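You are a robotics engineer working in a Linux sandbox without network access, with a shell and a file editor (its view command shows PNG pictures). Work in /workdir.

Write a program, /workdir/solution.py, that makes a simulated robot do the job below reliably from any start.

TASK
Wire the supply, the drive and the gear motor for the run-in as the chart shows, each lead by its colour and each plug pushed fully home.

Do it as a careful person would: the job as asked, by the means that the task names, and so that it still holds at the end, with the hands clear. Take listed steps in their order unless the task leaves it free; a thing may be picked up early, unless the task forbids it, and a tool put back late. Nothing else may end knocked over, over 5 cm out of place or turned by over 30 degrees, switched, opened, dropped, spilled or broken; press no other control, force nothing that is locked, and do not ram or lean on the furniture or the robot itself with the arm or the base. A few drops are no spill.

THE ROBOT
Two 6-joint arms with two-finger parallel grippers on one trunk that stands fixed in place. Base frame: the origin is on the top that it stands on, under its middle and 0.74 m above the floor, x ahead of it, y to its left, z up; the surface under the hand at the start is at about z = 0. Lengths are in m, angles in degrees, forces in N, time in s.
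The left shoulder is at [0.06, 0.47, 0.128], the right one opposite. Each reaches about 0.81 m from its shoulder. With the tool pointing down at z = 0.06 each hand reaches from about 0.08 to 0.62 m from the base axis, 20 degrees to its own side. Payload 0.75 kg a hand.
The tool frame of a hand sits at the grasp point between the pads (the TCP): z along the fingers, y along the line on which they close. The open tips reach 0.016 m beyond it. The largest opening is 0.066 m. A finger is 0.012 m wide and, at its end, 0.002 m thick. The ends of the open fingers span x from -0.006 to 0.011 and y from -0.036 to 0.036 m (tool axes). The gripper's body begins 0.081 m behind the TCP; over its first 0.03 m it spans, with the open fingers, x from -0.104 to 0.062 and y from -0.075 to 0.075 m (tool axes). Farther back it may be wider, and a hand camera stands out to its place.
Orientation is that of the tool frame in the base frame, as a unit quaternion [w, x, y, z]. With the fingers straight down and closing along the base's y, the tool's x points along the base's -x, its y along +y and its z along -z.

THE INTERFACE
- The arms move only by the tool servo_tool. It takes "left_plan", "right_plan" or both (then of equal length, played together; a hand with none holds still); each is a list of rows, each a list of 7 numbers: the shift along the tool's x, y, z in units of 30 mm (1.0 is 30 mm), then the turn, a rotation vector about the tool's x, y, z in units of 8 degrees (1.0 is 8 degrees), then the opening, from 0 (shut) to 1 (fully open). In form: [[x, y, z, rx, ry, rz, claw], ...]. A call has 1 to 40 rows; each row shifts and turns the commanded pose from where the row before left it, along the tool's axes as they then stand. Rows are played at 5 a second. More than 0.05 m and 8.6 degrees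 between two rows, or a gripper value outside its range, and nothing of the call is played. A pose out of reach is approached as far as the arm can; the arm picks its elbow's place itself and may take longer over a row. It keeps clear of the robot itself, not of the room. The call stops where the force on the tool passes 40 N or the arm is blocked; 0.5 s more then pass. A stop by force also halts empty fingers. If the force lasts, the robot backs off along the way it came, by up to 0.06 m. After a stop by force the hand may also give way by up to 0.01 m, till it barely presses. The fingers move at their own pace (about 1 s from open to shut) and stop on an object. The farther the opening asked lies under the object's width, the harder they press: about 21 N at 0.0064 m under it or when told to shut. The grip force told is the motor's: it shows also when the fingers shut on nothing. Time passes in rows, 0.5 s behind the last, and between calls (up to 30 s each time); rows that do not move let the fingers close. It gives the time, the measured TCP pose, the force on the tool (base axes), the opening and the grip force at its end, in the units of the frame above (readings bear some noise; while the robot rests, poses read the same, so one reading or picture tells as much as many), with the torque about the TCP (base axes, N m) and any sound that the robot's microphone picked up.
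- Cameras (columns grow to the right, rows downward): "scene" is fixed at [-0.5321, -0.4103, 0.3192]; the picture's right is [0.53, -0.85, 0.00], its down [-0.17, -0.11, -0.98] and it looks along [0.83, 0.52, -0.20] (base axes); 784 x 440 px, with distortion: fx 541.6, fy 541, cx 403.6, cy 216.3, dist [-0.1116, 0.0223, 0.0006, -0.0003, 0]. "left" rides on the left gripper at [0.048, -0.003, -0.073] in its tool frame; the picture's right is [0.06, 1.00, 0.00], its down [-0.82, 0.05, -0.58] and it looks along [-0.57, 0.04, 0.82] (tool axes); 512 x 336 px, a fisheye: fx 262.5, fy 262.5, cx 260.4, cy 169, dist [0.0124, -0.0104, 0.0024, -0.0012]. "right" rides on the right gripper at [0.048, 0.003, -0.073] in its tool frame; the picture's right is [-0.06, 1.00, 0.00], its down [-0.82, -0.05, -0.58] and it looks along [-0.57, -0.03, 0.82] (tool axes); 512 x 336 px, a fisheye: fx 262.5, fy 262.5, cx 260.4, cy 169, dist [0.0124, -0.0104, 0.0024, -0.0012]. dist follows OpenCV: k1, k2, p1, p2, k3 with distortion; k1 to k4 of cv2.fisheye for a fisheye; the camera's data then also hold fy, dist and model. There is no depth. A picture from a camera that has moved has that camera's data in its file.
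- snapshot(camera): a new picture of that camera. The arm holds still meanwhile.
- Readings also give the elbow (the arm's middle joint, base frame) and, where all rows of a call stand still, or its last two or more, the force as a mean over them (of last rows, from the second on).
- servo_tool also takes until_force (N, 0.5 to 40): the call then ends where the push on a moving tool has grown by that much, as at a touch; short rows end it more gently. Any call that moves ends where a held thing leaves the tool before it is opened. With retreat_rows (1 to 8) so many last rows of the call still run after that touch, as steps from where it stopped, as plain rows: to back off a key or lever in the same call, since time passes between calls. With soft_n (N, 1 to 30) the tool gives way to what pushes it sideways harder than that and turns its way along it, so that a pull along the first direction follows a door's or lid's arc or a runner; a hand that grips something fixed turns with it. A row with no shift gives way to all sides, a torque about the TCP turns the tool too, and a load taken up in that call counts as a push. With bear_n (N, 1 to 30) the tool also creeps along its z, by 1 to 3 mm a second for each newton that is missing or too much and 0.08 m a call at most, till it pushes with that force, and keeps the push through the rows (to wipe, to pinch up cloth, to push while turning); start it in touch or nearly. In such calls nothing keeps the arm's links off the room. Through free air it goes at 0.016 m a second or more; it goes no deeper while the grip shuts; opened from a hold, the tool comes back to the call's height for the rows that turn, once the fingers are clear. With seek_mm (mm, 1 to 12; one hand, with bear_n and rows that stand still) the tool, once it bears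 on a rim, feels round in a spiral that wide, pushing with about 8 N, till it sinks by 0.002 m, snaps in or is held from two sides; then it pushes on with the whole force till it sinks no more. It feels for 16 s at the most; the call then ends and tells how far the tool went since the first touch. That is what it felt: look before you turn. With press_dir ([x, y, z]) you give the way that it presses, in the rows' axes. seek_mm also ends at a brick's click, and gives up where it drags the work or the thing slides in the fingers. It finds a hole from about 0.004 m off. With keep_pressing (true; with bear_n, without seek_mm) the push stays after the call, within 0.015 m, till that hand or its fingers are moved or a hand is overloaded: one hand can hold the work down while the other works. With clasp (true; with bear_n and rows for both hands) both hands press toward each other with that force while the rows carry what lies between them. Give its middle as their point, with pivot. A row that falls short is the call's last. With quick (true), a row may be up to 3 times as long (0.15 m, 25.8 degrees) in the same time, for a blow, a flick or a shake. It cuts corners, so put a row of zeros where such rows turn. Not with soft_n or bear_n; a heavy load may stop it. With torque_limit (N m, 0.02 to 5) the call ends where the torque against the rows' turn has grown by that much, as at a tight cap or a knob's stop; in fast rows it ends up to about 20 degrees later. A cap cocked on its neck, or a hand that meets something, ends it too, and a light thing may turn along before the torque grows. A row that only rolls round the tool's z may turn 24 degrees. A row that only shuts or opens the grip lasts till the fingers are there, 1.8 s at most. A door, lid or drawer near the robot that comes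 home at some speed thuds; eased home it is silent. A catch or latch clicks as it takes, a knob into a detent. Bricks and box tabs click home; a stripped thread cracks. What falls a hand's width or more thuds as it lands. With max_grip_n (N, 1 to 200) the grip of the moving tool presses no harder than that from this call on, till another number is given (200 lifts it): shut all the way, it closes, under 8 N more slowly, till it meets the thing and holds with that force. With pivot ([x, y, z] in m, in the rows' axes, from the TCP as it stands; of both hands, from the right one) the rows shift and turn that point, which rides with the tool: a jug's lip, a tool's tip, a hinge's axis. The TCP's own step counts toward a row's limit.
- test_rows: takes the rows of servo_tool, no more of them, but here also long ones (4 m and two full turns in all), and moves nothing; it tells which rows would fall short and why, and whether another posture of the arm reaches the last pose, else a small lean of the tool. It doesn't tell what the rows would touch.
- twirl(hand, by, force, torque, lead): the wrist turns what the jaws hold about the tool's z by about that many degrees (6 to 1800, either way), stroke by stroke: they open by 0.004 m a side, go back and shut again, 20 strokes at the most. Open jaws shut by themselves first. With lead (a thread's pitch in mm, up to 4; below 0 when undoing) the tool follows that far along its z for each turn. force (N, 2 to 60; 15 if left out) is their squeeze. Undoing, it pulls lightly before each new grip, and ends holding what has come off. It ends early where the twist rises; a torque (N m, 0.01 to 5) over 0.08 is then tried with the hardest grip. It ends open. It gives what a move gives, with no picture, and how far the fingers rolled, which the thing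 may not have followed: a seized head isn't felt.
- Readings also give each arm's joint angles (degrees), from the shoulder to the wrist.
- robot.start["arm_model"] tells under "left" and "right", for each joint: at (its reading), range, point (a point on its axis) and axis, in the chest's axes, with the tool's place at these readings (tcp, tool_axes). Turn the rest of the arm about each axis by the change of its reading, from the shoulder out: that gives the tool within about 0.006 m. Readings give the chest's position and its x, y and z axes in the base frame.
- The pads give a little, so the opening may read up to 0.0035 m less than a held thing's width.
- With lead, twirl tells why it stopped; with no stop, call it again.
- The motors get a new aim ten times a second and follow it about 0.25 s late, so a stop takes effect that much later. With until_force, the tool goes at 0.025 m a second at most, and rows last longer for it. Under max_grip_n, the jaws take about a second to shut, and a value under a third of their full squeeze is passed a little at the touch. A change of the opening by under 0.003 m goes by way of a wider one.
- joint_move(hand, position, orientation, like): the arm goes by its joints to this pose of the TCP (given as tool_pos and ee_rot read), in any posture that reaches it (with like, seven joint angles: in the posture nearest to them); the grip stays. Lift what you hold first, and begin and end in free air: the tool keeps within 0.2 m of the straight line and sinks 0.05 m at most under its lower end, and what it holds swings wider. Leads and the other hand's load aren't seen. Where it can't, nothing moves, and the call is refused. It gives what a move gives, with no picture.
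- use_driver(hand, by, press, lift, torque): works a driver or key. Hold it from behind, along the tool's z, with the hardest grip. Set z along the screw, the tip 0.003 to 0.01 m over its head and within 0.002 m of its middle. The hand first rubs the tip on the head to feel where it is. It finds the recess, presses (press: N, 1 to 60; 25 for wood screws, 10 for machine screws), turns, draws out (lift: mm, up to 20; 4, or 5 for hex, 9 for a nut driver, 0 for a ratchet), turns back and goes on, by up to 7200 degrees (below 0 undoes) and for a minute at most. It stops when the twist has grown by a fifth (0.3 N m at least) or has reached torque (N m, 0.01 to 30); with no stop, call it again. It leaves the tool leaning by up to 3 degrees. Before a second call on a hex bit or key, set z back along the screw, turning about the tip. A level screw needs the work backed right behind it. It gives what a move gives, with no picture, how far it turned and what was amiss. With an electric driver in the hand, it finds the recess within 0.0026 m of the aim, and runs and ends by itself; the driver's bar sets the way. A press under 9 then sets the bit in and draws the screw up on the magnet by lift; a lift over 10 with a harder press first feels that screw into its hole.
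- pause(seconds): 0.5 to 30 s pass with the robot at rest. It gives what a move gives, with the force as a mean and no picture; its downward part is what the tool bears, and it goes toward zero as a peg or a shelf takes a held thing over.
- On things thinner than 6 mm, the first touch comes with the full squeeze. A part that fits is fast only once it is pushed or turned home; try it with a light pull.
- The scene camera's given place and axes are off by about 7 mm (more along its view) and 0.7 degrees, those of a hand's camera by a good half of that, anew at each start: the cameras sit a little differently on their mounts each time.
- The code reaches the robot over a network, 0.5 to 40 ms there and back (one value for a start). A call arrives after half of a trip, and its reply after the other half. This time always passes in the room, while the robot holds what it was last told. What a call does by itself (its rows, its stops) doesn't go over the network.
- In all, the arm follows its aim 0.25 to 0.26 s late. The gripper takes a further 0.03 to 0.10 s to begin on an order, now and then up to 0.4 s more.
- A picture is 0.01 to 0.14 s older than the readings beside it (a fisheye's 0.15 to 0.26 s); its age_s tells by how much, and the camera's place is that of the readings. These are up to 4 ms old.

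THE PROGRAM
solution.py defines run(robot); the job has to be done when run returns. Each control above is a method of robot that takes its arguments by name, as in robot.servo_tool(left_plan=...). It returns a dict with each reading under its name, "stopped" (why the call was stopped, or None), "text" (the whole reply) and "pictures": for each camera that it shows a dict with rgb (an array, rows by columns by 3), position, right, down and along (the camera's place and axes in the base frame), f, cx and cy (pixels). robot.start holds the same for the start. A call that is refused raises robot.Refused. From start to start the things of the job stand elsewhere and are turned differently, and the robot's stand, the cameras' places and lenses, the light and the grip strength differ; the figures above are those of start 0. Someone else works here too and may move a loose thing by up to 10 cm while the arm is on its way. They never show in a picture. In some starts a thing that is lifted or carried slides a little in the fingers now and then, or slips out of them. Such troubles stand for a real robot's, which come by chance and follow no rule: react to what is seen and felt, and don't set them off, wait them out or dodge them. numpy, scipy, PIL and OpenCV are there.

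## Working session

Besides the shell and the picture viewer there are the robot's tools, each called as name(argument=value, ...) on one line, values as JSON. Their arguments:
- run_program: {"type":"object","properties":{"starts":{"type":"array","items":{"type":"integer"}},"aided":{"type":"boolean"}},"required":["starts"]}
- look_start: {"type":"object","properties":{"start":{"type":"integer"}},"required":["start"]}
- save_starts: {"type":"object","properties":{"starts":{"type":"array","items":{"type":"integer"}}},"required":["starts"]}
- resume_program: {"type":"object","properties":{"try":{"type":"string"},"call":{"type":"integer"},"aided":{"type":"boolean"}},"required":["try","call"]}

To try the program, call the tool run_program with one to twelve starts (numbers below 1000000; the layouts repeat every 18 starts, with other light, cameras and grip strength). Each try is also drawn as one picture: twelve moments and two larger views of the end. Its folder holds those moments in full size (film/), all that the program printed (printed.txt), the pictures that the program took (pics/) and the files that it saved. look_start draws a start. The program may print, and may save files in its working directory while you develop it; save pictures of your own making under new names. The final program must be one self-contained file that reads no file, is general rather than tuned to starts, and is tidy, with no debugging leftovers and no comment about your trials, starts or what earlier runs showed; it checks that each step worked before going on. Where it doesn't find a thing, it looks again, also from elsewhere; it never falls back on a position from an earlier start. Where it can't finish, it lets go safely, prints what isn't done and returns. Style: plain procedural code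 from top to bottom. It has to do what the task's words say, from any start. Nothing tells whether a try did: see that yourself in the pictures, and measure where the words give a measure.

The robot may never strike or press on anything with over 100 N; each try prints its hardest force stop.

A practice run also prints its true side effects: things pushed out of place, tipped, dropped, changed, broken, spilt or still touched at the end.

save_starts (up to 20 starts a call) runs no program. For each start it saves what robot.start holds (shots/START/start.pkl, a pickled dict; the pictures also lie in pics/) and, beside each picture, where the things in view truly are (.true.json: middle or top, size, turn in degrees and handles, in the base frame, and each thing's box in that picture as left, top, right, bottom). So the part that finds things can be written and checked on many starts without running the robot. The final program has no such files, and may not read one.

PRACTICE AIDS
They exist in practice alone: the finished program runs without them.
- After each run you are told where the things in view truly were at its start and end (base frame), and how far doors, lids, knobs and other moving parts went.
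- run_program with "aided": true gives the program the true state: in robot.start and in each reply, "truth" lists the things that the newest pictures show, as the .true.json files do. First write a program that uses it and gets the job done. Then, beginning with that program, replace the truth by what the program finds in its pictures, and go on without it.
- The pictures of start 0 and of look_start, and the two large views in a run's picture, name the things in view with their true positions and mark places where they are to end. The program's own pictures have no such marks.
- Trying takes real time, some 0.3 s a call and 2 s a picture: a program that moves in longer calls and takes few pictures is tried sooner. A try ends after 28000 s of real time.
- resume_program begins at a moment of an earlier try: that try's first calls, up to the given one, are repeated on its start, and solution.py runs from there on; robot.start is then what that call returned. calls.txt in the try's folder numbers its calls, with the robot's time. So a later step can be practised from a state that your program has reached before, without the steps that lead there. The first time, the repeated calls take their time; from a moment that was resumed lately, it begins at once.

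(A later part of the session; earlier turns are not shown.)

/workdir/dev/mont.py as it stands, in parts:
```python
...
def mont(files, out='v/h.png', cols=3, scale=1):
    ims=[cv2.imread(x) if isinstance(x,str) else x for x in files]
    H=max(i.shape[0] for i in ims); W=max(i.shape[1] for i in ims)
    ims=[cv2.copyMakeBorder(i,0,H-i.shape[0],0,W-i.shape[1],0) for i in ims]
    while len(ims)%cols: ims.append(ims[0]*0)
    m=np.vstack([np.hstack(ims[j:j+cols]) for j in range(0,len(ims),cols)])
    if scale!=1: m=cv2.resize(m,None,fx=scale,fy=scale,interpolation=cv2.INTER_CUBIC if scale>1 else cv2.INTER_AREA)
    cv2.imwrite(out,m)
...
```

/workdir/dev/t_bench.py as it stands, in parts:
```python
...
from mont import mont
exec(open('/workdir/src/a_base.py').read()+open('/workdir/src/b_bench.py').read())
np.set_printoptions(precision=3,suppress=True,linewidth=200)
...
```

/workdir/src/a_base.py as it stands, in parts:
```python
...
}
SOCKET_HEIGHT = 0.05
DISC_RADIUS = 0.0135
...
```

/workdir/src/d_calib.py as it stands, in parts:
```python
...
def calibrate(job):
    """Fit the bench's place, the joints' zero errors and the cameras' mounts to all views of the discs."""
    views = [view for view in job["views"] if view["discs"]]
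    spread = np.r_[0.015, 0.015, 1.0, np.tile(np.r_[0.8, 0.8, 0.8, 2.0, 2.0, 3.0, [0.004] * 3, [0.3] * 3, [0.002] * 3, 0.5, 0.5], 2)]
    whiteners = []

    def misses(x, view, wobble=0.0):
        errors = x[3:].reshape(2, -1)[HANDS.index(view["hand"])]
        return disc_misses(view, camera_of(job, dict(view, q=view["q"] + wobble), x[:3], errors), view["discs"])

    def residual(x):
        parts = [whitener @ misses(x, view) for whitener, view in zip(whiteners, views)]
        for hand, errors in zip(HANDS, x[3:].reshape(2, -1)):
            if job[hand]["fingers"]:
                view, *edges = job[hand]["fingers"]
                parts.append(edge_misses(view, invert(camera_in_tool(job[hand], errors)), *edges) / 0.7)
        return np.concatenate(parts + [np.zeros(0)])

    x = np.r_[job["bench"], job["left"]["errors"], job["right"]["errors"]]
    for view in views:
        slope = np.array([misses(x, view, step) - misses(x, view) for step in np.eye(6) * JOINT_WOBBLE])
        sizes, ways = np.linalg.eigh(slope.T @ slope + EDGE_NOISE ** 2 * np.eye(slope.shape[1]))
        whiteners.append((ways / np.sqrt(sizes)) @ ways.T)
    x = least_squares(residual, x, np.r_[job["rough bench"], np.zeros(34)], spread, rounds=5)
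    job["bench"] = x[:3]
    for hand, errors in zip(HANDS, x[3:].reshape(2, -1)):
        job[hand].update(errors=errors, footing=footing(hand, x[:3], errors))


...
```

```bash
cd /workdir; cat src/f_route.py src/g_start.py; cat dev/build.sh dev/hook.py dev/lib.py dev/x1.py dev/x2.py
```

```text
# ---------------------------------------------------------------- keeping clear

def hand_balls(opening):
    """Balls (middle in the tool's frame, radius) that cover the fingers, the gripper and the wrist."""
    finger = np.array([[-0.004, 0.001, 0.014, 0.002], [0.004, 0.001, 0.014, 0.002], [0.001, 0.005, 0.002, 0.007],
                       [0.0, 0.008, -0.013, 0.011], [-0.001, 0.012, -0.032, 0.016], [0.0, 0.011, -0.055, 0.02]])
    finger[:, 1] += opening / 2
    body = [[0, y, -0.1, 0.025] for y in (-0.055, -0.02, 0.02, 0.055)]
    body += [[x, 0, -0.11, 0.032] for x in (-0.08, -0.045, 0.04)] + [[0.048, 0, -0.085, 0.024]]
    return np.vstack([finger, finger * [1, -1, 1, 1], body, [[0, 0, -0.145, 0.04], [0, 0, -HAND_LENGTH, 0.04]]])


def arm_balls(job, hand, q, opening):
    """The balls of the hand and, last, eight along the arm, in the bench frame."""
    elbow, wrist, pose = arm_chain(hand, q + job[hand]["errors"][:6])
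    balls = hand_balls(opening)
    links = np.vstack([np.linspace(wrist, elbow, 6)[1:], np.linspace(elbow, shoulder(hand), 5)[1:4]])
    return apply(job[hand]["footing"], np.vstack([apply(pose, balls[:, :3]), links])), np.r_[balls[:, 3], [0.033] * 8]


def box_distance(points, boxes):
    beyond = np.maximum(boxes[:, 0] - points[..., None, :], points[..., None, :] - boxes[:, 1])
    return (np.linalg.norm(np.maximum(beyond, 0), axis=-1) + np.minimum(beyond.max(axis=-1), 0)).min(axis=-1)


def stand_distance(points):
    """Distance of points in the base frame from the robot's post and the feet of its arms."""
    off = np.linalg.norm(points[..., None, :2] - STAND[:, :2], axis=-1) - STAND[:, 2]
    above = points[..., 2:] - STAND[:, 3]
    drums = np.hypot(np.maximum(off, 0), np.maximum(above, 0)) + np.minimum(np.maximum(off, above), 0)
    pole = np.hypot(points[..., 0] + POST_LEAN * points[..., 2], points[..., 1]) - 0.022
    return np.minimum(drums.min(axis=-1), pole)


def clearance(job, hand, q, opening):
    """The least gap between an arm and all that stands up from the bench."""
    points, radii = arm_balls(job, hand, q, opening)
    other = HANDS[hand == "left"]
    others, other_radii = arm_balls(job, other, job[other]["q"], FULL_OPENING)
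    plugs = [socket_place(name) + [[-0.045, -0.008, -0.008], [0, 0.008, 0.008]] for name in job["plugged"]]
    chart = np.max([(points - [0.1, 0, 0]) @ [-0.87, 0, 0.5], points[:, 2] - 0.29, abs(points[:, 1]) - 0.33], axis=0)
    return min((np.minimum(box_distance(points, np.array(list(BOXES) + plugs)), chart) - radii).min(),
               (stand_distance(apply(bench_pose(job["bench"]), points[:-8])) - radii[:-8]).min(),
               (np.linalg.norm(points[:, None] - others, axis=-1) - radii[:, None] - other_radii).min() - 0.02)


def feasible(job, hand, pose, opening, margin):
    """Joint angles for a pose that is in reach and clear by the margin, else None."""
    q = joints_for(job, hand, pose)
    return q if q is not None and clearance(job, hand, q, opening) >= margin else None


def ways_round(job, hand, start, goal):
    """Lists of joint angles to pass between two postures: straight, then ever higher and wider."""
    yield []
    ends = [tool(job, hand, q) for q in (start, goal)]
    for height in (0.11, 0.17, 0.24, 0.33):
        lifted = [(np.r_[place[:2], max(place[2], height)], axes) for place, axes in ends]
        drawn = [(np.r_[np.clip(place[0], -0.13, -0.1), place[1:]], axes) for place, axes in lifted]
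        for poses in (lifted[:1], lifted[1:], lifted, drawn, [lifted[0], *drawn, lifted[1]]):
            stops = [joints_for(job, hand, pose) for pose in poses]
            if all(q is not None for q in stops):
                yield stops
    for height in (0.2, 0.33):
        raised = [raised_posture(hand, q, height) for q in (start, goal)]
        yield raised
        yield [raised[0], np.r_[raised[0][:5], raised[1][5]], raised[1]]


def raised_posture(hand, q, height):
    """Fingers straight down at this height, with the same swing of the arm and roll of the wrist."""
    out = np.clip(np.hypot(*(arm_chain(hand, q)[1] - shoulder(hand))[:2]), 0.2, 0.4)
    plain = inverse(hand, (np.r_[shoulder(hand)[:2] + [out, 0], height], tool_axes(0)))
    return np.r_[q[0], plain[1:5], q[5]]


def route(job, hand, start, goal, opening, margin):
    """A clear path of joint angles from one posture to another, or None."""
    needed = min(margin, *(clearance(job, hand, q, opening) - 0.002 for q in (start, goal)))
    lowest = min(tool(job, hand, q)[0][2] for q in (start, goal)) - 0.005
    for stops in ways_round(job, hand, start, goal):
        path = []
        for a, b in zip([start] + stops, stops + [goal]):
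            leg = straight_path(job, hand, a, b)
            path += leg or list(np.linspace(a, b, int(abs(b - a).max() / 3) + 2)[1:])
        if all(clearance(job, hand, q, opening) >= needed and tool(job, hand, q)[0][2] > min(lowest, 0.1) for q in path):
            return path
    return None


def take_over(job, hand, rise=0.01):
    """Give the arm a known command just above where it stands."""
    place, axes = forward(hand, job[hand]["q"])
    aim = inverse(hand, (place + [0, 0, rise], axes))
    aim = job[hand]["q"] if aim is None else aim
    place, axes = forward(hand, aim)
    quaternion = np.roll(Rotation.from_matrix(axes).as_quat(), 1)
    try:
        take_reading(job, job["robot"].joint_move(hand=hand, position=place.tolist(), orientation=quaternion.tolist()))
    except job["robot"].Refused:
        aim = job[hand]["q"]
    job[hand].update(aim=aim.copy(), unsure=False)


def go(job, hand, goal, opening=None, margin=0.015):
    """Travel to these joint angles through free air; True if the arm got there."""
    arm = job[hand]
    for _ in range(2):
        if arm["unsure"]:
            take_over(job, hand)
        path = route(job, hand, arm["q"], goal, max(arm["opening"], opening or 0), margin)
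        if path is None:
            return False
        if follow(job, hand, path, opening, rest=2):
            return True
    return False


def settle(job, hand, pose, point, tolerance, tries=5):
    """Nudge the joints till a point of the tool is within the tolerance of its place in this pose; gives the miss."""
    for done in range(tries + 1):
        miss = np.linalg.norm(apply(pose, point) - apply(tool(job, hand), point))
        if miss < tolerance or done == tries:
            return miss
        if not follow(job, hand, [job[hand]["q"] + nudge_for(job, hand, pose, point)]):
            return np.inf


def park(job, hand):
    goal = raised_posture(hand, np.zeros(6), 0.32)
    return abs(job[hand]["q"] - goal).max() < 3 or go(job, hand, goal)


def nearest_posture(job, hand, place, heading, pitch, opening, margin):
    """Joint angles at or near a wished pose that are in reach and clear, or None."""
    options = itertools.product((0, 0.03, -0.03, 0.06), (0, 0.04, -0.04, 0.08, -0.08), (0, 0.03, 0.06), (0, -15, 15, -30),
                                (0, 15, -15, 30, -30), (0, 25, -25))
    for *shift, lean, roll, swing in sorted(options, key=lambda x: np.linalg.norm(np.divide(x, [.03, .04, .03, 12, 15, 20]))):
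        q = feasible(job, hand, (np.add(place, shift), tool_axes(heading + swing, pitch + lean, roll)), opening, margin)
        if q is not None:
            return q
    return None


BOXES = np.array([[[0, 0.164, 0], [0.12, 0.334, 0.11]], [[0, -0.115, 0], [0.07, 0.115, 0.1]],
                  [[0, -0.305, 0], [0.05, -0.175, 0.097]], [[0.05, -0.41, 0], [0.18, -0.26, 0.14]],
                  [[0.047, -0.362, 0], [0.12, -0.288, 0.255]]])
STAND = np.array([[0, 0, 0.053, 0.04], [-0.005, 0, 0.04, 0.085], [0.06, 0.47, 0.11, 0.022], [0.06, -0.47, 0.11, 0.022],
                  [0.06, 0.47, 0.065, 0.17], [0.06, -0.47, 0.065, 0.17]])
POST_LEAN = 0.27


# ---------------------------------------------------------------- getting ready

def new_job(robot):
    job = {"robot": robot, "views": [], "plugged": [], "bench": None}
    for hand in HANDS:
        job[hand] = {"errors": np.zeros(17), "lag": np.zeros((2, 6)), "claw": 1.0, "fingers": None, "unsure": True}
    take_reading(job, robot.start)
    for hand in HANDS:
        job[hand]["mount"] = compose(invert(forward(hand, job[hand]["q"])), given_camera(robot.start["pictures"][hand]))
    return job


def assume_bench(job, place):
    job["bench"] = job["rough bench"] = place
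    for hand in HANDS:
        job[hand]["footing"] = footing(hand, place, job[hand]["errors"])


def own_side(job, hand):
    """1 where the arm stands at the left end of the row of sockets, -1 at the right end."""
    return np.sign(apply(invert(bench_pose(job["bench"])), shoulder(hand))[1])


def learn_arm(job, hand):
    """Look at the sockets from several sides, to learn how the arm and its camera truly stand."""
    side, views = own_side(job, hand), []
    for x, y, z, heading, pitch in CALIBRATION_POSES:
        known = sum(len(view["discs"]) for view in views) >= 6
        margin = 0.02 if known else 0.045
        goal = nearest_posture(job, hand, (x, side * y, z), side * heading, pitch, FULL_OPENING, margin)
        if goal is None or not go(job, hand, goal, FULL_OPENING, margin):
            continue
        view = look(job, hand)
        view["discs"] = disc_edges(view, camera_of(job, view), 16 if known else 45)
        views.append(view)
        job["views"].append(view)
        if len(views) > 2:
            job[hand]["fingers"] = finger_edges(job, views)
        calibrate(job)
    for view in views:
        view["open"] = finger_distance(job, view)
        view["discs"] = disc_edges(view, camera_of(job, view), 6)
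    calibrate(job)
    return sum(len(view["discs"]) for view in views) >= 8


CALIBRATION_POSES = ((-0.1, 0.17, 0.19, 0, 0), (-0.1, 0.03, 0.15, 0, 8), (-0.09, 0.12, 0.1, -50, 5), (-0.06, 0.04, 0.075, 0, 15),
                     (-0.1, 0.12, 0.1, 50, 5), (-0.075, 0.24, 0.08, 0, 22), (-0.14, 0.25, 0.2, 0, -15), (-0.12, 0.08, 0.2, 0, -20))
#!/bin/bash
# usage: build.sh [experiment.py]   (dev build with logging hook)
cd /workdir; cat src/*.py $1 dev/hook.py > solution.py; python3 -c "import ast;ast.parse(open('solution.py').read())" && wc -l solution.py


# ---- dev only
import pickle, time, traceback
np.set_printoptions(precision=4, suppress=True, linewidth=200)
LOG = []
LAST = {}
class Proxy:
    def __init__(s, robot):
        s.r = robot; s.start = robot.start; s.Refused = robot.Refused; s.n = 0
    def __getattr__(s, name):
        f = getattr(s.r, name)
        def call(**kw):
            s.n += 1
            r = f(**kw)
            if r.get('truth'): LAST['truth'] = r['truth']
            if 'time' in r: LAST['time'] = r['time']
            if name != 'snapshot':
                LAST['reply'] = r
                LOG.append(('call', s.n, name, kw, {k: v for k, v in r.items() if k not in ('pictures', 'truth')}))
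                odd = [k for k in r if 'reach' in k or 'sound' in k or 'hear' in k]
                if r.get('stopped') or odd: print('   !! call', s.n, r.get('stopped'), [(k, r[k]) for k in odd])
            LAST['n'] = s.n
            return r
        return call
_look = look
def state(job):
    return {'bench': job['bench'].copy(), 'rough bench': job['rough bench'], 'plugged': list(job['plugged']), 'views': [],
            **{h: {k: (v.copy() if isinstance(v, np.ndarray) else v) for k, v in job[h].items() if k != 'fingers'} for h in HANDS}}
def look(job, hand):
    LAST['truth'] = None
    v = _look(job, hand)
    v['n'] = LAST['n']
    LOG.append(('view', LAST['n'], v, state(job), LAST['truth']))
    LAST['job'] = job
    return v
def dump():
    out = [(e[0], e[1], {k: x for k, x in e[2].items() if k not in ('image', 'open')}, *e[3:]) if e[0] == 'view' else e for e in LOG]
    if 'job' in LAST: out.append(('end', LAST['n'], state(LAST['job'])))
    pickle.dump(out, open('log.pkl', 'wb'))
_run = run
def run(robot):
    t = time.process_time()
    try:
        _run(Proxy(robot))
    except Exception:
        print(traceback.format_exc()[-1500:])
    finally:
        dump(); print('cpu %.0f s, robot time %s, calls %s' % (time.process_time() - t, LAST.get('time'), LAST.get('n')))
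import sys,pickle,time,glob,json
sys.path.insert(0,'/workdir/dev')
from mont import mont
exec(''.join(open(f).read() for f in sorted(glob.glob('/workdir/src/*.py'))))
np.set_printoptions(precision=3,suppress=True,linewidth=200)
def load(run):
    L=pickle.load(open(f'/workdir/runs/{run}/log.pkl','rb'))
    V=[]
    for e in L:
        if e[0]=='view':
            v=e[2]; v['image']=v['rgb'].astype(np.float32); v['job']=e[3]; v['truth']=e[4]; V.append(v)
    job=L[-1][2] if L[-1][0]=='end' else None
    if job:
        for h in HANDS: job[h]['fingers']=None
    return job,V,[e for e in L if e[0]=='call']
def crop(v,c,w,h=None,size=500,gain=1.0):
    h=h or w; S=size/(2*w); o=np.array(c,float)-[w,h]
    im=cv2.warpAffine(np.clip(v['rgb'][...,::-1]*float(gain),0,255).astype(np.uint8),np.array([[S,0,-o[0]*S],[0,S,-o[1]*S]]),(size,int(size*h/w)),flags=cv2.INTER_CUBIC)
    def dots(P,col,r=1):
        for p in np.atleast_2d(P): cv2.circle(im,tuple(np.round((p-o)*S).astype(int).tolist()),r,col,-1)
    return im,dots
def label(im,t): cv2.putText(im,str(t),(5,20),0,0.6,(0,255,255),2); return im
def recal(job,V):
    """redo the start-up calibration on logged views"""
    job['bench']=job['rough bench'].copy(); job['views']=[]
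    for h in HANDS: job[h]['errors']=np.zeros(17); job[h]['fingers']=None
    assume_bench(job,job['rough bench'])
    for h in HANDS:
        vs=[]
        for v in V:
            if v['hand']!=h: continue
            known=sum(len(w['discs']) for w in vs)>=6
            v['open']=finger_distance(job,v); v['discs']=disc_edges(v,camera_of(job,v),16 if known else 45); vs.append(v); job['views'].append(v)
            if 2<len(vs)<9: job[h]['fingers']=finger_edges(job,vs)
            if len(vs)<9: calibrate(job)
        for v in vs: v['open']=finger_distance(job,v); v['discs']=disc_edges(v,camera_of(job,v),6)
        calibrate(job)
def wobbled(job,v,s=0.3):
    if not v['discs']: return np.zeros(6)
    return least_squares(lambda w: disc_misses(v,camera_of(job,dict(v,q=v['q']+w)),v['discs'])/0.4,np.zeros(6),np.zeros(6),np.full(6,s))

def run(robot):
    job = new_job(robot)
    job["bench"] = job["rough bench"] = find_bench(robot.start["pictures"]["scene"])
    for hand in HANDS: take_over(job, hand)
    print([park(job, hand) for hand in HANDS])
    for hand in HANDS:
        ok = learn_arm(job, hand)
        print(hand, ok, park(job, hand), [len(v["discs"]) for v in job["views"] if v["hand"] == hand], (job[hand]["errors"] * np.r_[[1]*6, [1000]*3, 1, 1, 1]).round(1))
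    print(job["bench"])

def run(robot):
    job = new_job(robot)
    job["bench"] = job["rough bench"] = find_bench(robot.start["pictures"]["scene"])
    for hand in HANDS: take_over(job, hand)
    print([park(job, hand) for hand in HANDS])
    hand = "left"
    learn_arm(job, hand)
    q0 = nearest_posture(job, hand, (-0.06, 0.03, 0.075), 0, 15, 0.066, 0.02)
    go(job, hand, q0)
    for j in range(6):
        e = np.eye(6)[j] * (1 if j < 3 else 1.5)
        follow(job, hand, [q0 + 1.5 * e], rest=2)
        for k, a in enumerate((2, 1.75, 1.5, 1.2, 0.8, 0, 0.25, 0.5, 0.8, 1.2, 2)):
            q = job[hand]["q"].copy(); q[j] = (q0 + a * e)[j]
            follow(job, hand, [q], rest=2, learn=0.3)
            v = look(job, hand); v["tag"] = (j, k)
        follow(job, hand, [q0], rest=1)
```

```bash
cd /workdir; cat dev/t_z.py dev/t_plug.py dev/fake.py /tmp/b.py; cat dev/mont.py; cat shots/0/pics/*scene*.true.json | head -60; ls shots/0/pics
```

```text
import sys; sys.path.insert(0,'/workdir/dev')
from lib import *
TOT={'red':0.054,'black':0.054,'orange':0.050,'green':0.053}
for name in ('009_start0','009_start3','009_start5',0,1,2):
    job=pickle.load(open(f'dev/cal_{name}.pkl','rb')); tb=invert(bench_pose(job['bench'])); obs={}
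    for v in job['views']:
        cam=camera_of(job,dict(v,q=v['q']+wobbled(job,v,0.05)))
        for t in v['truth'] or []:
            if 'plug' in t['name'] and 'green' not in t['name'] and t['tilt']==90:
                col=t['name'].split()[0]; c=apply(tb,t['centre']); c[2]=0.0075; px=project(v,apply(invert(cam),c))
                if inside(v,px,15) and sample(v['open'],px[None])[0]>25:
                    R=[fit_plug(v,col,cam,(c+rot_z(t['yaw']+f)[:,0]*(0.04-TOT[col]/2),rot_z(t['yaw']+f)),[.004,.004,.0005,1,1,5]) for f in (90,-90)]
                    pose,sh=max(R,key=lambda r:r[1])
                    if sh>0.75: obs.setdefault((col,*t['centre']),[]).append((cam[0],unit(apply(pose,[-0.014,0,0])-cam[0]),apply(pose,[TOT[col]/2-0.04,0,0])))
    out=[]
    for k,L in obs.items():
        A=sum(np.eye(3)-np.outer(d,d) for o,d,_ in L); b=sum((np.eye(3)-np.outer(d,d))@o for o,d,_ in L)
        if np.linalg.eigvalsh(A)[0]>0.4:
            p=np.linalg.solve(A,b); out.append(f"{k[0][0]}({p[0]:.2f},{p[1]:.2f}) z{p[2]*1000:.1f} {((np.mean([l[2] for l in L],0)-apply(tb,k[1:]))[:2]*1000).round(1)}")
    print(name,'; '.join(out))
import sys,json; sys.path.insert(0,'/workdir/dev')
from wire import *
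import t_cal
TOT={'red':0.054,'black':0.054,'orange':0.050,'green':0.053}
def wob(job,v):
    if not v['discs']: return camera_of(job,v)
    f=lambda w: disc_misses(v,camera_of(job,dict(v,q=v['q']+w)),v['discs'])/EDGE_NOISE
    return camera_of(job,dict(v,q=v['q']+least_squares(f,np.zeros(6),np.zeros(6),np.full(6,JOINT_WOBBLE))))
obs={c:[] for c in COLOURS}
for st in (0,1,2):
    job=pickle.load(open(f'dev/job5_{st}.pkl','rb')); tb=invert(bench_pose(job['bench']))
    for k,v in enumerate(job['views']):
        cam=wob(job,v)
        for t in v['truth'] or []:
            if 'plug' in t['name']:
                col=t['name'].split()[0]
                c=apply(tb,t['centre']); c[2]=0.0075; pc=apply(invert(cam),c); px=project(v,pc)
                if 50<px[0]<460 and 25<px[1]<120 and np.linalg.norm(pc)<0.22 and t['tilt']==90:
                    best=None
                    for flip in (90,-90):
                        R=rot_z(t['yaw']+flip-job['bench'][2]); p=c+R[:,0]*(0.04-TOT[col]/2)
                        pose,sh=fit_plug(v,col,cam,(p,R),[.003,.003,.0005,1,1,5])
                        if best is None or sh>best[1]: best=(pose,sh,p)
                    if best[1]>0.7: obs[col].append((st,k,v,cam,best[0],best[1],best[2]))
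if __name__=='__main__':
  ims=[]
  for col,L in obs.items():
    print(col,len(L),np.round([o[5] for o in L],2))
    sh0=np.array(PLUG_SHAPES[col])
    for it in range(3):
        # shape fit: alternate by finite differences on total cost
        Js=[];rs=[]
        for i,(st,k,v,cam,pose,_,p0) in enumerate(L):
            pose0=(np.r_[pose[0][:2],0.0075],rot_z(np.degrees(np.arctan2(pose[1][1,0],pose[1][0,0]))))
            pose,_=fit_plug(v,col,cam,pose0,[.003,.003,.0003,0.3,0.3,5],(3,3)); L[i]=(st,k,v,cam,pose,_,p0)
            seen=compose(invert(cam),pose); pts,px,nr,n=plug_edges(v,col,seen,3)
            def dist(shape,x):
                t_cal.PLUG_SHAPES[col]=tuple(shape); s=compose(invert(cam),shifted(pose,x))
                H=[cv2.convexHull((project(v,apply(s,p))*100).astype(np.float32)) for p in plug_parts(col)]
                return np.array([max(cv2.pointPolygonTest(h,tuple((q*100).tolist()),True) for h in H)/100 for q in px])
            r=dist(sh0,np.zeros(6)); Jx=np.array([(dist(sh0,d)-r)*10 for d in np.diag([.003,.003,.0003,0.3,0.3,5])*0.1]).T
            Jsh=np.array([(dist(sh0+d,np.zeros(6))-r)/0.05 for d in np.eye(6)*5e-5]).T
            t_cal.PLUG_SHAPES[col]=tuple(sh0)
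            w=1/np.sqrt(1+(r/0.8)**2); r=r*w; Jx*=w[:,None]; Jsh*=w[:,None]
            C=np.linalg.inv(Jx@Jx.T+0.16*np.eye(len(r))); Js.append(Jsh.T@C@Jsh); rs.append(Jsh.T@C@r)
        A=sum(Js);b=sum(rs)
        if col!='green':
            M=np.delete(np.eye(6),2,1); M[2,1]=1; d=M@np.linalg.solve(M.T@A@M+np.eye(5),M.T@b)
        else: d=np.linalg.solve(A+np.eye(6),b)
        sh0=sh0-d*1e-3; t_cal.PLUG_SHAPES[col]=tuple(sh0); print(sh0*1000)
    print('front offset',np.mean([(o[4][0]-o[6])@o[4][1][:,0] for o in L])*1000)
    E=[]
    for st,k,v,cam,pose,_,p0 in L:
        p2,sh=fit_plug(v,col,cam,pose,[.005,.005,.005,0.3,10,5],(3,3)); E.append((apply(p2,[-0.014,0,0])[2]*1000-7.5,np.degrees(np.arcsin(p2[1][2,0]))))
    print('free z,pitch',np.mean(E,0),np.std(E,0))
    L.sort(key=lambda o:np.linalg.norm(o[3][0]-o[4][0]))
    for st,k,v,cam,pose,_,p0 in L[:4]:
        seen=compose(invert(cam),pose); c=project(v,apply(seen,[-0.014,0,0])); w=int(262*0.04/np.linalg.norm(seen[0])); S=500/(2*w)
        o=c-[w,0.7*w]; im=cv2.warpAffine(v['rgb'][...,::-1].copy(),np.array([[S,0,-o[0]*S],[0,S,-o[1]*S]]),(500,350),flags=cv2.INTER_CUBIC)
        for p in plug_outline(v,col,seen)[1]: cv2.circle(im,tuple(np.round((p-o)*S).astype(int).tolist()),1,(255,255,0),-1)
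        for p in plug_edges(v,col,seen,3)[1]: cv2.circle(im,tuple(np.round((p-o)*S).astype(int).tolist()),1,(0,255,255),-1)
        for x in (0.0095,0.012,0.014): cv2.circle(im,tuple(np.round((project(v,apply(seen,[x,0,0]))-o)*S).astype(int).tolist()),2,(255,0,255),-1)
        ims.append(im)
  mont(ims,cols=4)
# kinematic dry run without the simulator: checks routes only
import sys,pickle,time,glob
exec(''.join(open(f).read() for f in sorted(glob.glob('/workdir/src/*.py'))))
np.set_printoptions(precision=3,suppress=True,linewidth=200)
class R: pass
for s in range(18):
    r=R(); r.start=pickle.load(open(f'/workdir/shots/{s}/start.pkl','rb')); job=new_job(r); job['bench']=find_bench(r.start['pictures']['scene']); t=time.time(); out=[]
    for h in HANDS:
        pass
    def mv(h,g,m=0.015):
        p=None if g is None else route(job,h,job[h]['q'],g,0.066,m)
        out.append('nogoal' if g is None else None if p is None else len(p))
        if p: job[h]['q']=g
    for h in HANDS: mv(h,raised_posture(h,np.zeros(6),0.32))
    for h in HANDS:
        for k,(x,y,z,hd,p) in enumerate(CALIBRATION_POSES):
            m=0.045 if k<2 else 0.02; sd=own_side(job,h); g=nearest_posture(job,h,(x,sd*y,z),sd*hd,p,0.066,m); mv(h,g,m)
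            if s==11 and g is not None: print(h,tool(job,h,g)[0],tool_angles(tool(job,h,g)[1]),g)
        mv(h,raised_posture(h,np.zeros(6),0.32))
    print(s,out,round(time.time()-t,1))
import sys; sys.path.insert(0,'/workdir/dev')
from lib import *
ims=[]
for name in ('009_start0','009_start3','009_start5',0,1,2):
    if isinstance(name,str): job,V,C=load(name)
    else:
        job=pickle.load(open(f'dev/job5_{name}.pkl','rb')); V=job['views']
    recal(job,V); pickle.dump(job,open(f'dev/cal_{name}.pkl','wb'))
    print(name,job['bench'])
    for h in HANDS:
        v,*E=job[h]['fingers']; m=edge_misses(v,invert(camera_in_tool(job[h])),*E)
        vs=[w for w in V if w['hand']==h and w['discs']]
        print((job[h]['errors']*np.r_[[1]*6,[1000]*3,1,1,1,[1000]*3,1,1]).round(1),len(m),m.std().round(2),'discs',np.median([disc_misses(w,camera_of(job,w),w['discs']).std() for w in vs]).round(2),np.max([disc_misses(w,camera_of(job,dict(w,q=w['q']+wobbled(job,w))),w['discs']).std() for w in vs]).round(2))
        if len(ims)<4:
            im,d=crop({'rgb':v['image']},(256,200),256,136,size=1000,gain=1.3); d(E[1],(0,255,255),2); d(project(v,apply(invert(camera_in_tool(job[h])),finger_outlines(v['opening']))).reshape(-1,2),(0,0,255),2); ims.append(im)
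mont(ims,cols=2)
import cv2,numpy as np,glob,sys
def mont(files, out='v/h.png', cols=3, scale=1):
    ims=[cv2.imread(x) if isinstance(x,str) else x for x in files]
    H=max(i.shape[0] for i in ims); W=max(i.shape[1] for i in ims)
    ims=[cv2.copyMakeBorder(i,0,H-i.shape[0],0,W-i.shape[1],0) for i in ims]
    while len(ims)%cols: ims.append(ims[0]*0)
    m=np.vstack([np.hstack(ims[j:j+cols]) for j in range(0,len(ims),cols)])
    if scale!=1: m=cv2.resize(m,None,fx=scale,fy=scale,interpolation=cv2.INTER_CUBIC if scale>1 else cv2.INTER_AREA)
    cv2.imwrite(out,m)
if __name__=='__main__':
    f=[x for x in sorted(glob.glob(sys.argv[1]+'/pics/*.png')) if '/000_' not in x]
    if len(sys.argv)>2: f=eval('f['+sys.argv[2]+']')
    print([x.split('/')[-1] for x in f]); mont(f, cols=int(sys.argv[3]) if len(sys.argv)>3 else 3)
{"time_s": 0.0, "things": [{"name": "red lead", "centre": [0.143, 0.141, 0.003], "corners": [[0.176, 0.293, 0.008], [0.114, -0.012, 0.008], [0.114, -0.012, 0.008], [0.176, 0.293, 0.008]], "top_z": 0.008, "box": [285, 261, 404, 309]}, {"name": "red plug", "centre": [0.181, 0.318, 0.008], "size": [0.015, 0.015, 0.054], "yaw": -11.0, "tilt": 90, "foot_top_z": [0.0, 0.015], "box": [269, 253, 287, 264]}, {"name": "red plug", "centre": [0.112, -0.037, 0.008], "size": [0.015, 0.015, 0.054], "yaw": 176.0, "tilt": 90, "foot_top_z": [0.0, 0.015], "box": [403, 304, 435, 319]}, {"name": "black lead", "centre": [0.174, 0.03, 0.003], "corners": [[0.185, 0.183, 0.008], [0.185, 0.183, 0.008], [0.181, -0.124, 0.008], [0.181, -0.124, 0.008]], "top_z": 0.008, "box": [383, 290, 492, 312]}, {"name": "black plug", "centre": [0.19, 0.207, 0.008], "size": [0.015, 0.015, 0.054], "yaw": -12.0, "tilt": 90, "foot_top_z": [0.0, 0.015], "box": [315, 262, 328, 273]}, {"name": "black plug",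 "centre": [0.183, -0.149, 0.008], "size": [0.015, 0.015, 0.054], "yaw": -175.0, "tilt": 90, "foot_top_z": [0.0, 0.015], "box": [492, 305, 528, 320]}, {"name": "orange lead", "centre": [0.082, -0.028, 0.007], "corners": [[0.087, 0.123, 0.008], [0.034, -0.174, 0.008], [0.034, -0.174, 0.008], [0.087, 0.123, 0.008]], "top_z": 0.014, "box": [389, 309, 482, 358]}, {"name": "orange plug", "centre": [0.082, 0.145, 0.008], "size": [0.015, 0.015, 0.05], "yaw": -176.0, "tilt": 90, "foot_top_z": [0.0, 0.015], "box": [297, 286, 322, 298]}, {"name": "orange plug", "centre": [0.027, -0.196, 0.008], "size": [0.015, 0.015, 0.05], "yaw": 172.0, "tilt": 90, "foot_top_z": [0.0, 0.015], "box": [481, 354, 515, 376]}, {"name": "green lead", "centre": [0.073, -0.065, 0.003], "corners": [[0.05, 0.087, 0.008], [0.05, 0.087, 0.008], [0.096, -0.216, 0.008], [0.096, -0.216, 0.008]], "top_z": 0.008, "box": [389, 325, 533, 349]}, {"name": "green plug", "centre": [0.046, 0.112, 0.008], "size": [0.016, 0.015, 0.053], "yaw": 8.0, "tilt": 90, "foot_top_z": [0.0, 0.015], "box": [294, 296, 315, 310]}, {"name": "green plug", "centre": [0.097, -0.241, 0.008], "size": [0.016, 0.015, 0.053], "yaw": -178.0, "tilt": 90, "foot_top_z": [0.0, 0.015], "box": [532, 341, 576, 361]}, {"name": "wiring chart", "centre": [0.516, -0.015, 0.142], "size": [0.42, 0.165, 0.284], "yaw": -109.0, "tilt": 0, "foot_top_z": [0.0, 0.284], "box": [424, 109, 631, 279]}]}000_left.json
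000_left.png
000_left.true.json
000_right.json
000_right.png
000_right.true.json
000_scene.json
000_scene.png
000_scene.true.json
```

View /workdir/start0/pics/000_scene.png

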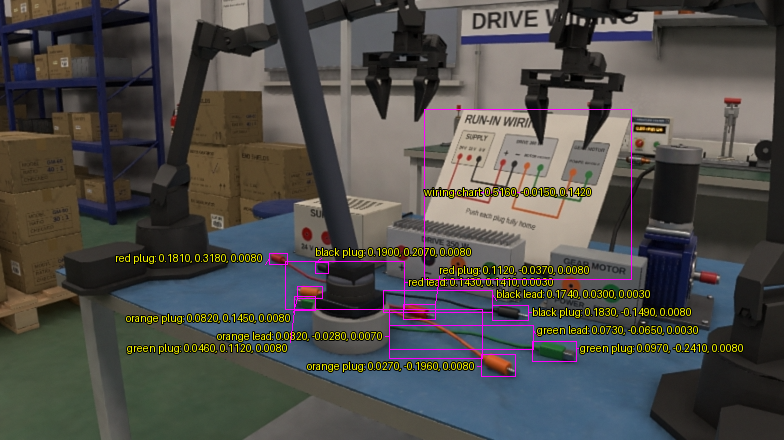

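```bash
cd /workdir; python3 - <<'E'
import re
def sub(f,a,b,n=1):
    s=open(f).read(); assert a in s,(f,a); open(f,'w').write(s.replace(a,b))
sub('src/a_base.py','SOCKET_HEIGHT = 0.05','SOCKET_HEIGHT = 0.048')
sub('src/d_calib.py','[0.002] * 3, 0.5, 0.5], 2)]','[0.002] * 3, 0.25, 0.25, 0.3], 2)]')
sub('src/d_calib.py','x[:3], errors), view["discs"])','x[:3], errors), view["discs"]) + errors[17]')
sub('src/d_calib.py','np.zeros(34)','np.zeros(36)')
sub('src/g_start.py','np.zeros(17)','np.zeros(18)')
sub('dev/lib.py','np.zeros(17)','np.zeros(18)')
sub('dev/lib.py',"v['discs'])/0.4","v['discs'])/0.4+job[v['hand']]['errors'][17]/0.4")
sub('/tmp/b.py','[1000]*3,1,1])','[1000]*3,1,1,10])')
E
cp /tmp/b.py dev/recal_all.py; time python3 dev/recal_all.py; python3 dev/t_z.py
```

```text
009_start0 [ 0.235 -0.008  0.134]
[-0.1  0.1 -0.8 -0.2  1.1 -1.7  3.1  3.  -4.1 -0.   0.3  0.  -0.2  0.8 -1.2 -0.   0.4 -2.5] 24 0.26 discs 0.18 0.13
[-0.8 -0.6 -0.2  3.1 -0.3  1.5  2.8  5.8  3.5  0.2  0.   0.2  0.  -1.  -0.9  0.1  0.3 -1.9] 24 0.25 discs 0.19 0.14
009_start3 [ 0.229 -0.063 -0.569]
[-0.2 -0.1  0.1  2.   0.1 -0.4 -5.4  0.   2.2  0.2 -0.1 -0.  -0.1 -0.5  0.  -0.1  0.2  0.5] 24 0.32 discs 0.25 0.17
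[ 0.2  0.   0.1 -2.4  2.8  5.2  2.8  1.  -0.7 -0.  -0.   0.3 -0.1  0.6 -0.7  0.1  0.1 -1.2] 24 0.26 discs 0.17 0.16
009_start5 [ 0.235 -0.056  0.14 ]
[ 0.5  0.2 -0.4 -1.9  0.4  0.1  1.   3.5  4.3 -0.6 -0.2 -0.1 -0.6  0.7 -1.   0.   0.1 -0.4] 24 0.17 discs 0.21 0.14
[-0.9 -0.3  0.1  3.6 -0.4 -1.7  0.6 -0.3 -1.7 -0.1  0.3  0.1  0.5 -0.7 -0.5  0.1  0.1 -0.6] 24 0.31 discs 0.22 0.14
0 [ 0.236 -0.008  0.216]
[-0.2  0.1 -0.7 -0.1  1.1 -1.8  3.2  2.9 -4.2 -0.1  0.3  0.  -0.2  0.9 -1.  -0.1  0.4 -2.1] 24 0.27 discs 0.25 0.19
[-0.8 -0.4 -0.3  3.  -0.2  1.5  2.9  5.7  3.4  0.2  0.1  0.2 -0.  -1.1 -0.8  0.1  0.6 -1.8] 24 0.2 discs 0.26 0.22
1 [ 0.235 -0.058  0.003]
[ 0.  -0.2 -0.  -0.2 -0.1 -3.9 -1.3 -0.2 -1.3 -0.1 -0.2  0.3 -0.2  0.8 -0.5 -0.1  0.4  0.8] 24 0.75 discs 0.3 0.23
[-0.6  0.3 -0.5  1.5  0.8  2.3 -3.1  2.7  6.3 -0.1  0.1 -0.   0.5 -0.6 -0.6 -0.1  0.1 -0. ] 24 0.32 discs 0.33 0.23
2 [ 0.232 -0.061 -0.905]
[ 0.3  0.3 -0.5  2.1 -1.1 -3.4  3.5  4.3  3.4 -0.2 -0.5  0.4 -0.9  3.  -0.6 -0.1  0.2 -0.3] 24 0.35 discs 0.29 0.26
[-1.6 -0.2  0.1  2.8  3.2  5.3 -2.7  0.8 -4.7  0.1  0.1 -0.3  1.1 -2.9 -0.8  0.2  0.  -0.1] 24 0.66 discs 0.25 0.25
009_start0 r(-0.12,-0.03) z8.0 [0.6 1.1]; b(-0.05,0.22) z7.6 [-1.7  0.7]; b(-0.05,-0.14) z7.4 [-0.   1.7]; o(-0.15,0.15) z10.5 [-0.7 -0.3]; o(-0.21,-0.19) z8.3 [0.8 0.7]
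009_start3 r(-0.12,-0.01) z8.6 [-6.2 -1. ]; b(-0.06,0.26) z8.4 [-4.5 -3. ]; b(-0.06,-0.10) z7.8 [-8.3 -3.7]
009_start5 o(-0.10,-0.14) z8.3 [0.6 2.5]; b(-0.04,-0.19) z7.3 [-0.8  2.9]; b(-0.05,0.17) z7.5 [-2.   2.3]
0 r(-0.05,0.33) z8.0 [-0.8  0.6]; b(-0.05,0.21) z7.8 [-1.5  0.8]; b(-0.05,-0.14) z8.0 [0.5 2.3]; r(-0.12,-0.03) z7.5 [0.8 2.6]
1 b(-0.05,0.18) z8.0 [-1.7 -0.4]; b(-0.04,-0.17) z7.0 [-0.9  1.7]; o(-0.09,0.13) z8.0 [-0.6  0.3]; r(-0.12,-0.13) z8.2 [-0.5  1.5]; r(-0.17,0.23) z9.2 [-1.5  0.4]
2 r(-0.12,-0.02) z7.9 [-4.   1.4]; b(-0.07,0.27) z8.1 [-0.2 -1.6]; b(-0.02,-0.08) z7.7 [-5.7 -0.3]; o(-0.09,0.14) z8.7 [-1.9 -1.6]; r(-0.12,0.33) z8.7 [ 2.2 -0.6]; o(-0.04,-0.21) z8.0 [-7.2 -0.7]
real	3m13.192s
user	4m13.145s
sys	0m1.322s
```

```bash
cd /workdir; ls runs/007_start0/pics runs/006_start0/pics | head -60; python3 - <<'E'
import sys,glob; sys.path.insert(0,'dev')
from mont import mont
f=sorted(glob.glob('runs/006_start0/pics/*left.png'))
mont(f[-4:],cols=2,scale=1.5)
E
```

```text
runs/006_start0/pics:
000_left.json
000_left.png
000_right.json
000_right.png
000_scene.json
000_scene.png
009_left.json
009_left.png
015_left.json
015_left.png
023_left.json
023_left.png
025_left.json
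025_left.png
028_left.json
028_left.png
030_left.json
030_left.png
036_left.json
036_left.png
042_left.json
042_left.png

runs/007_start0/pics:
047_left.json
047_left.png
050_left.json
050_left.png
053_left.json
053_left.png
055_left.json
055_left.png
```

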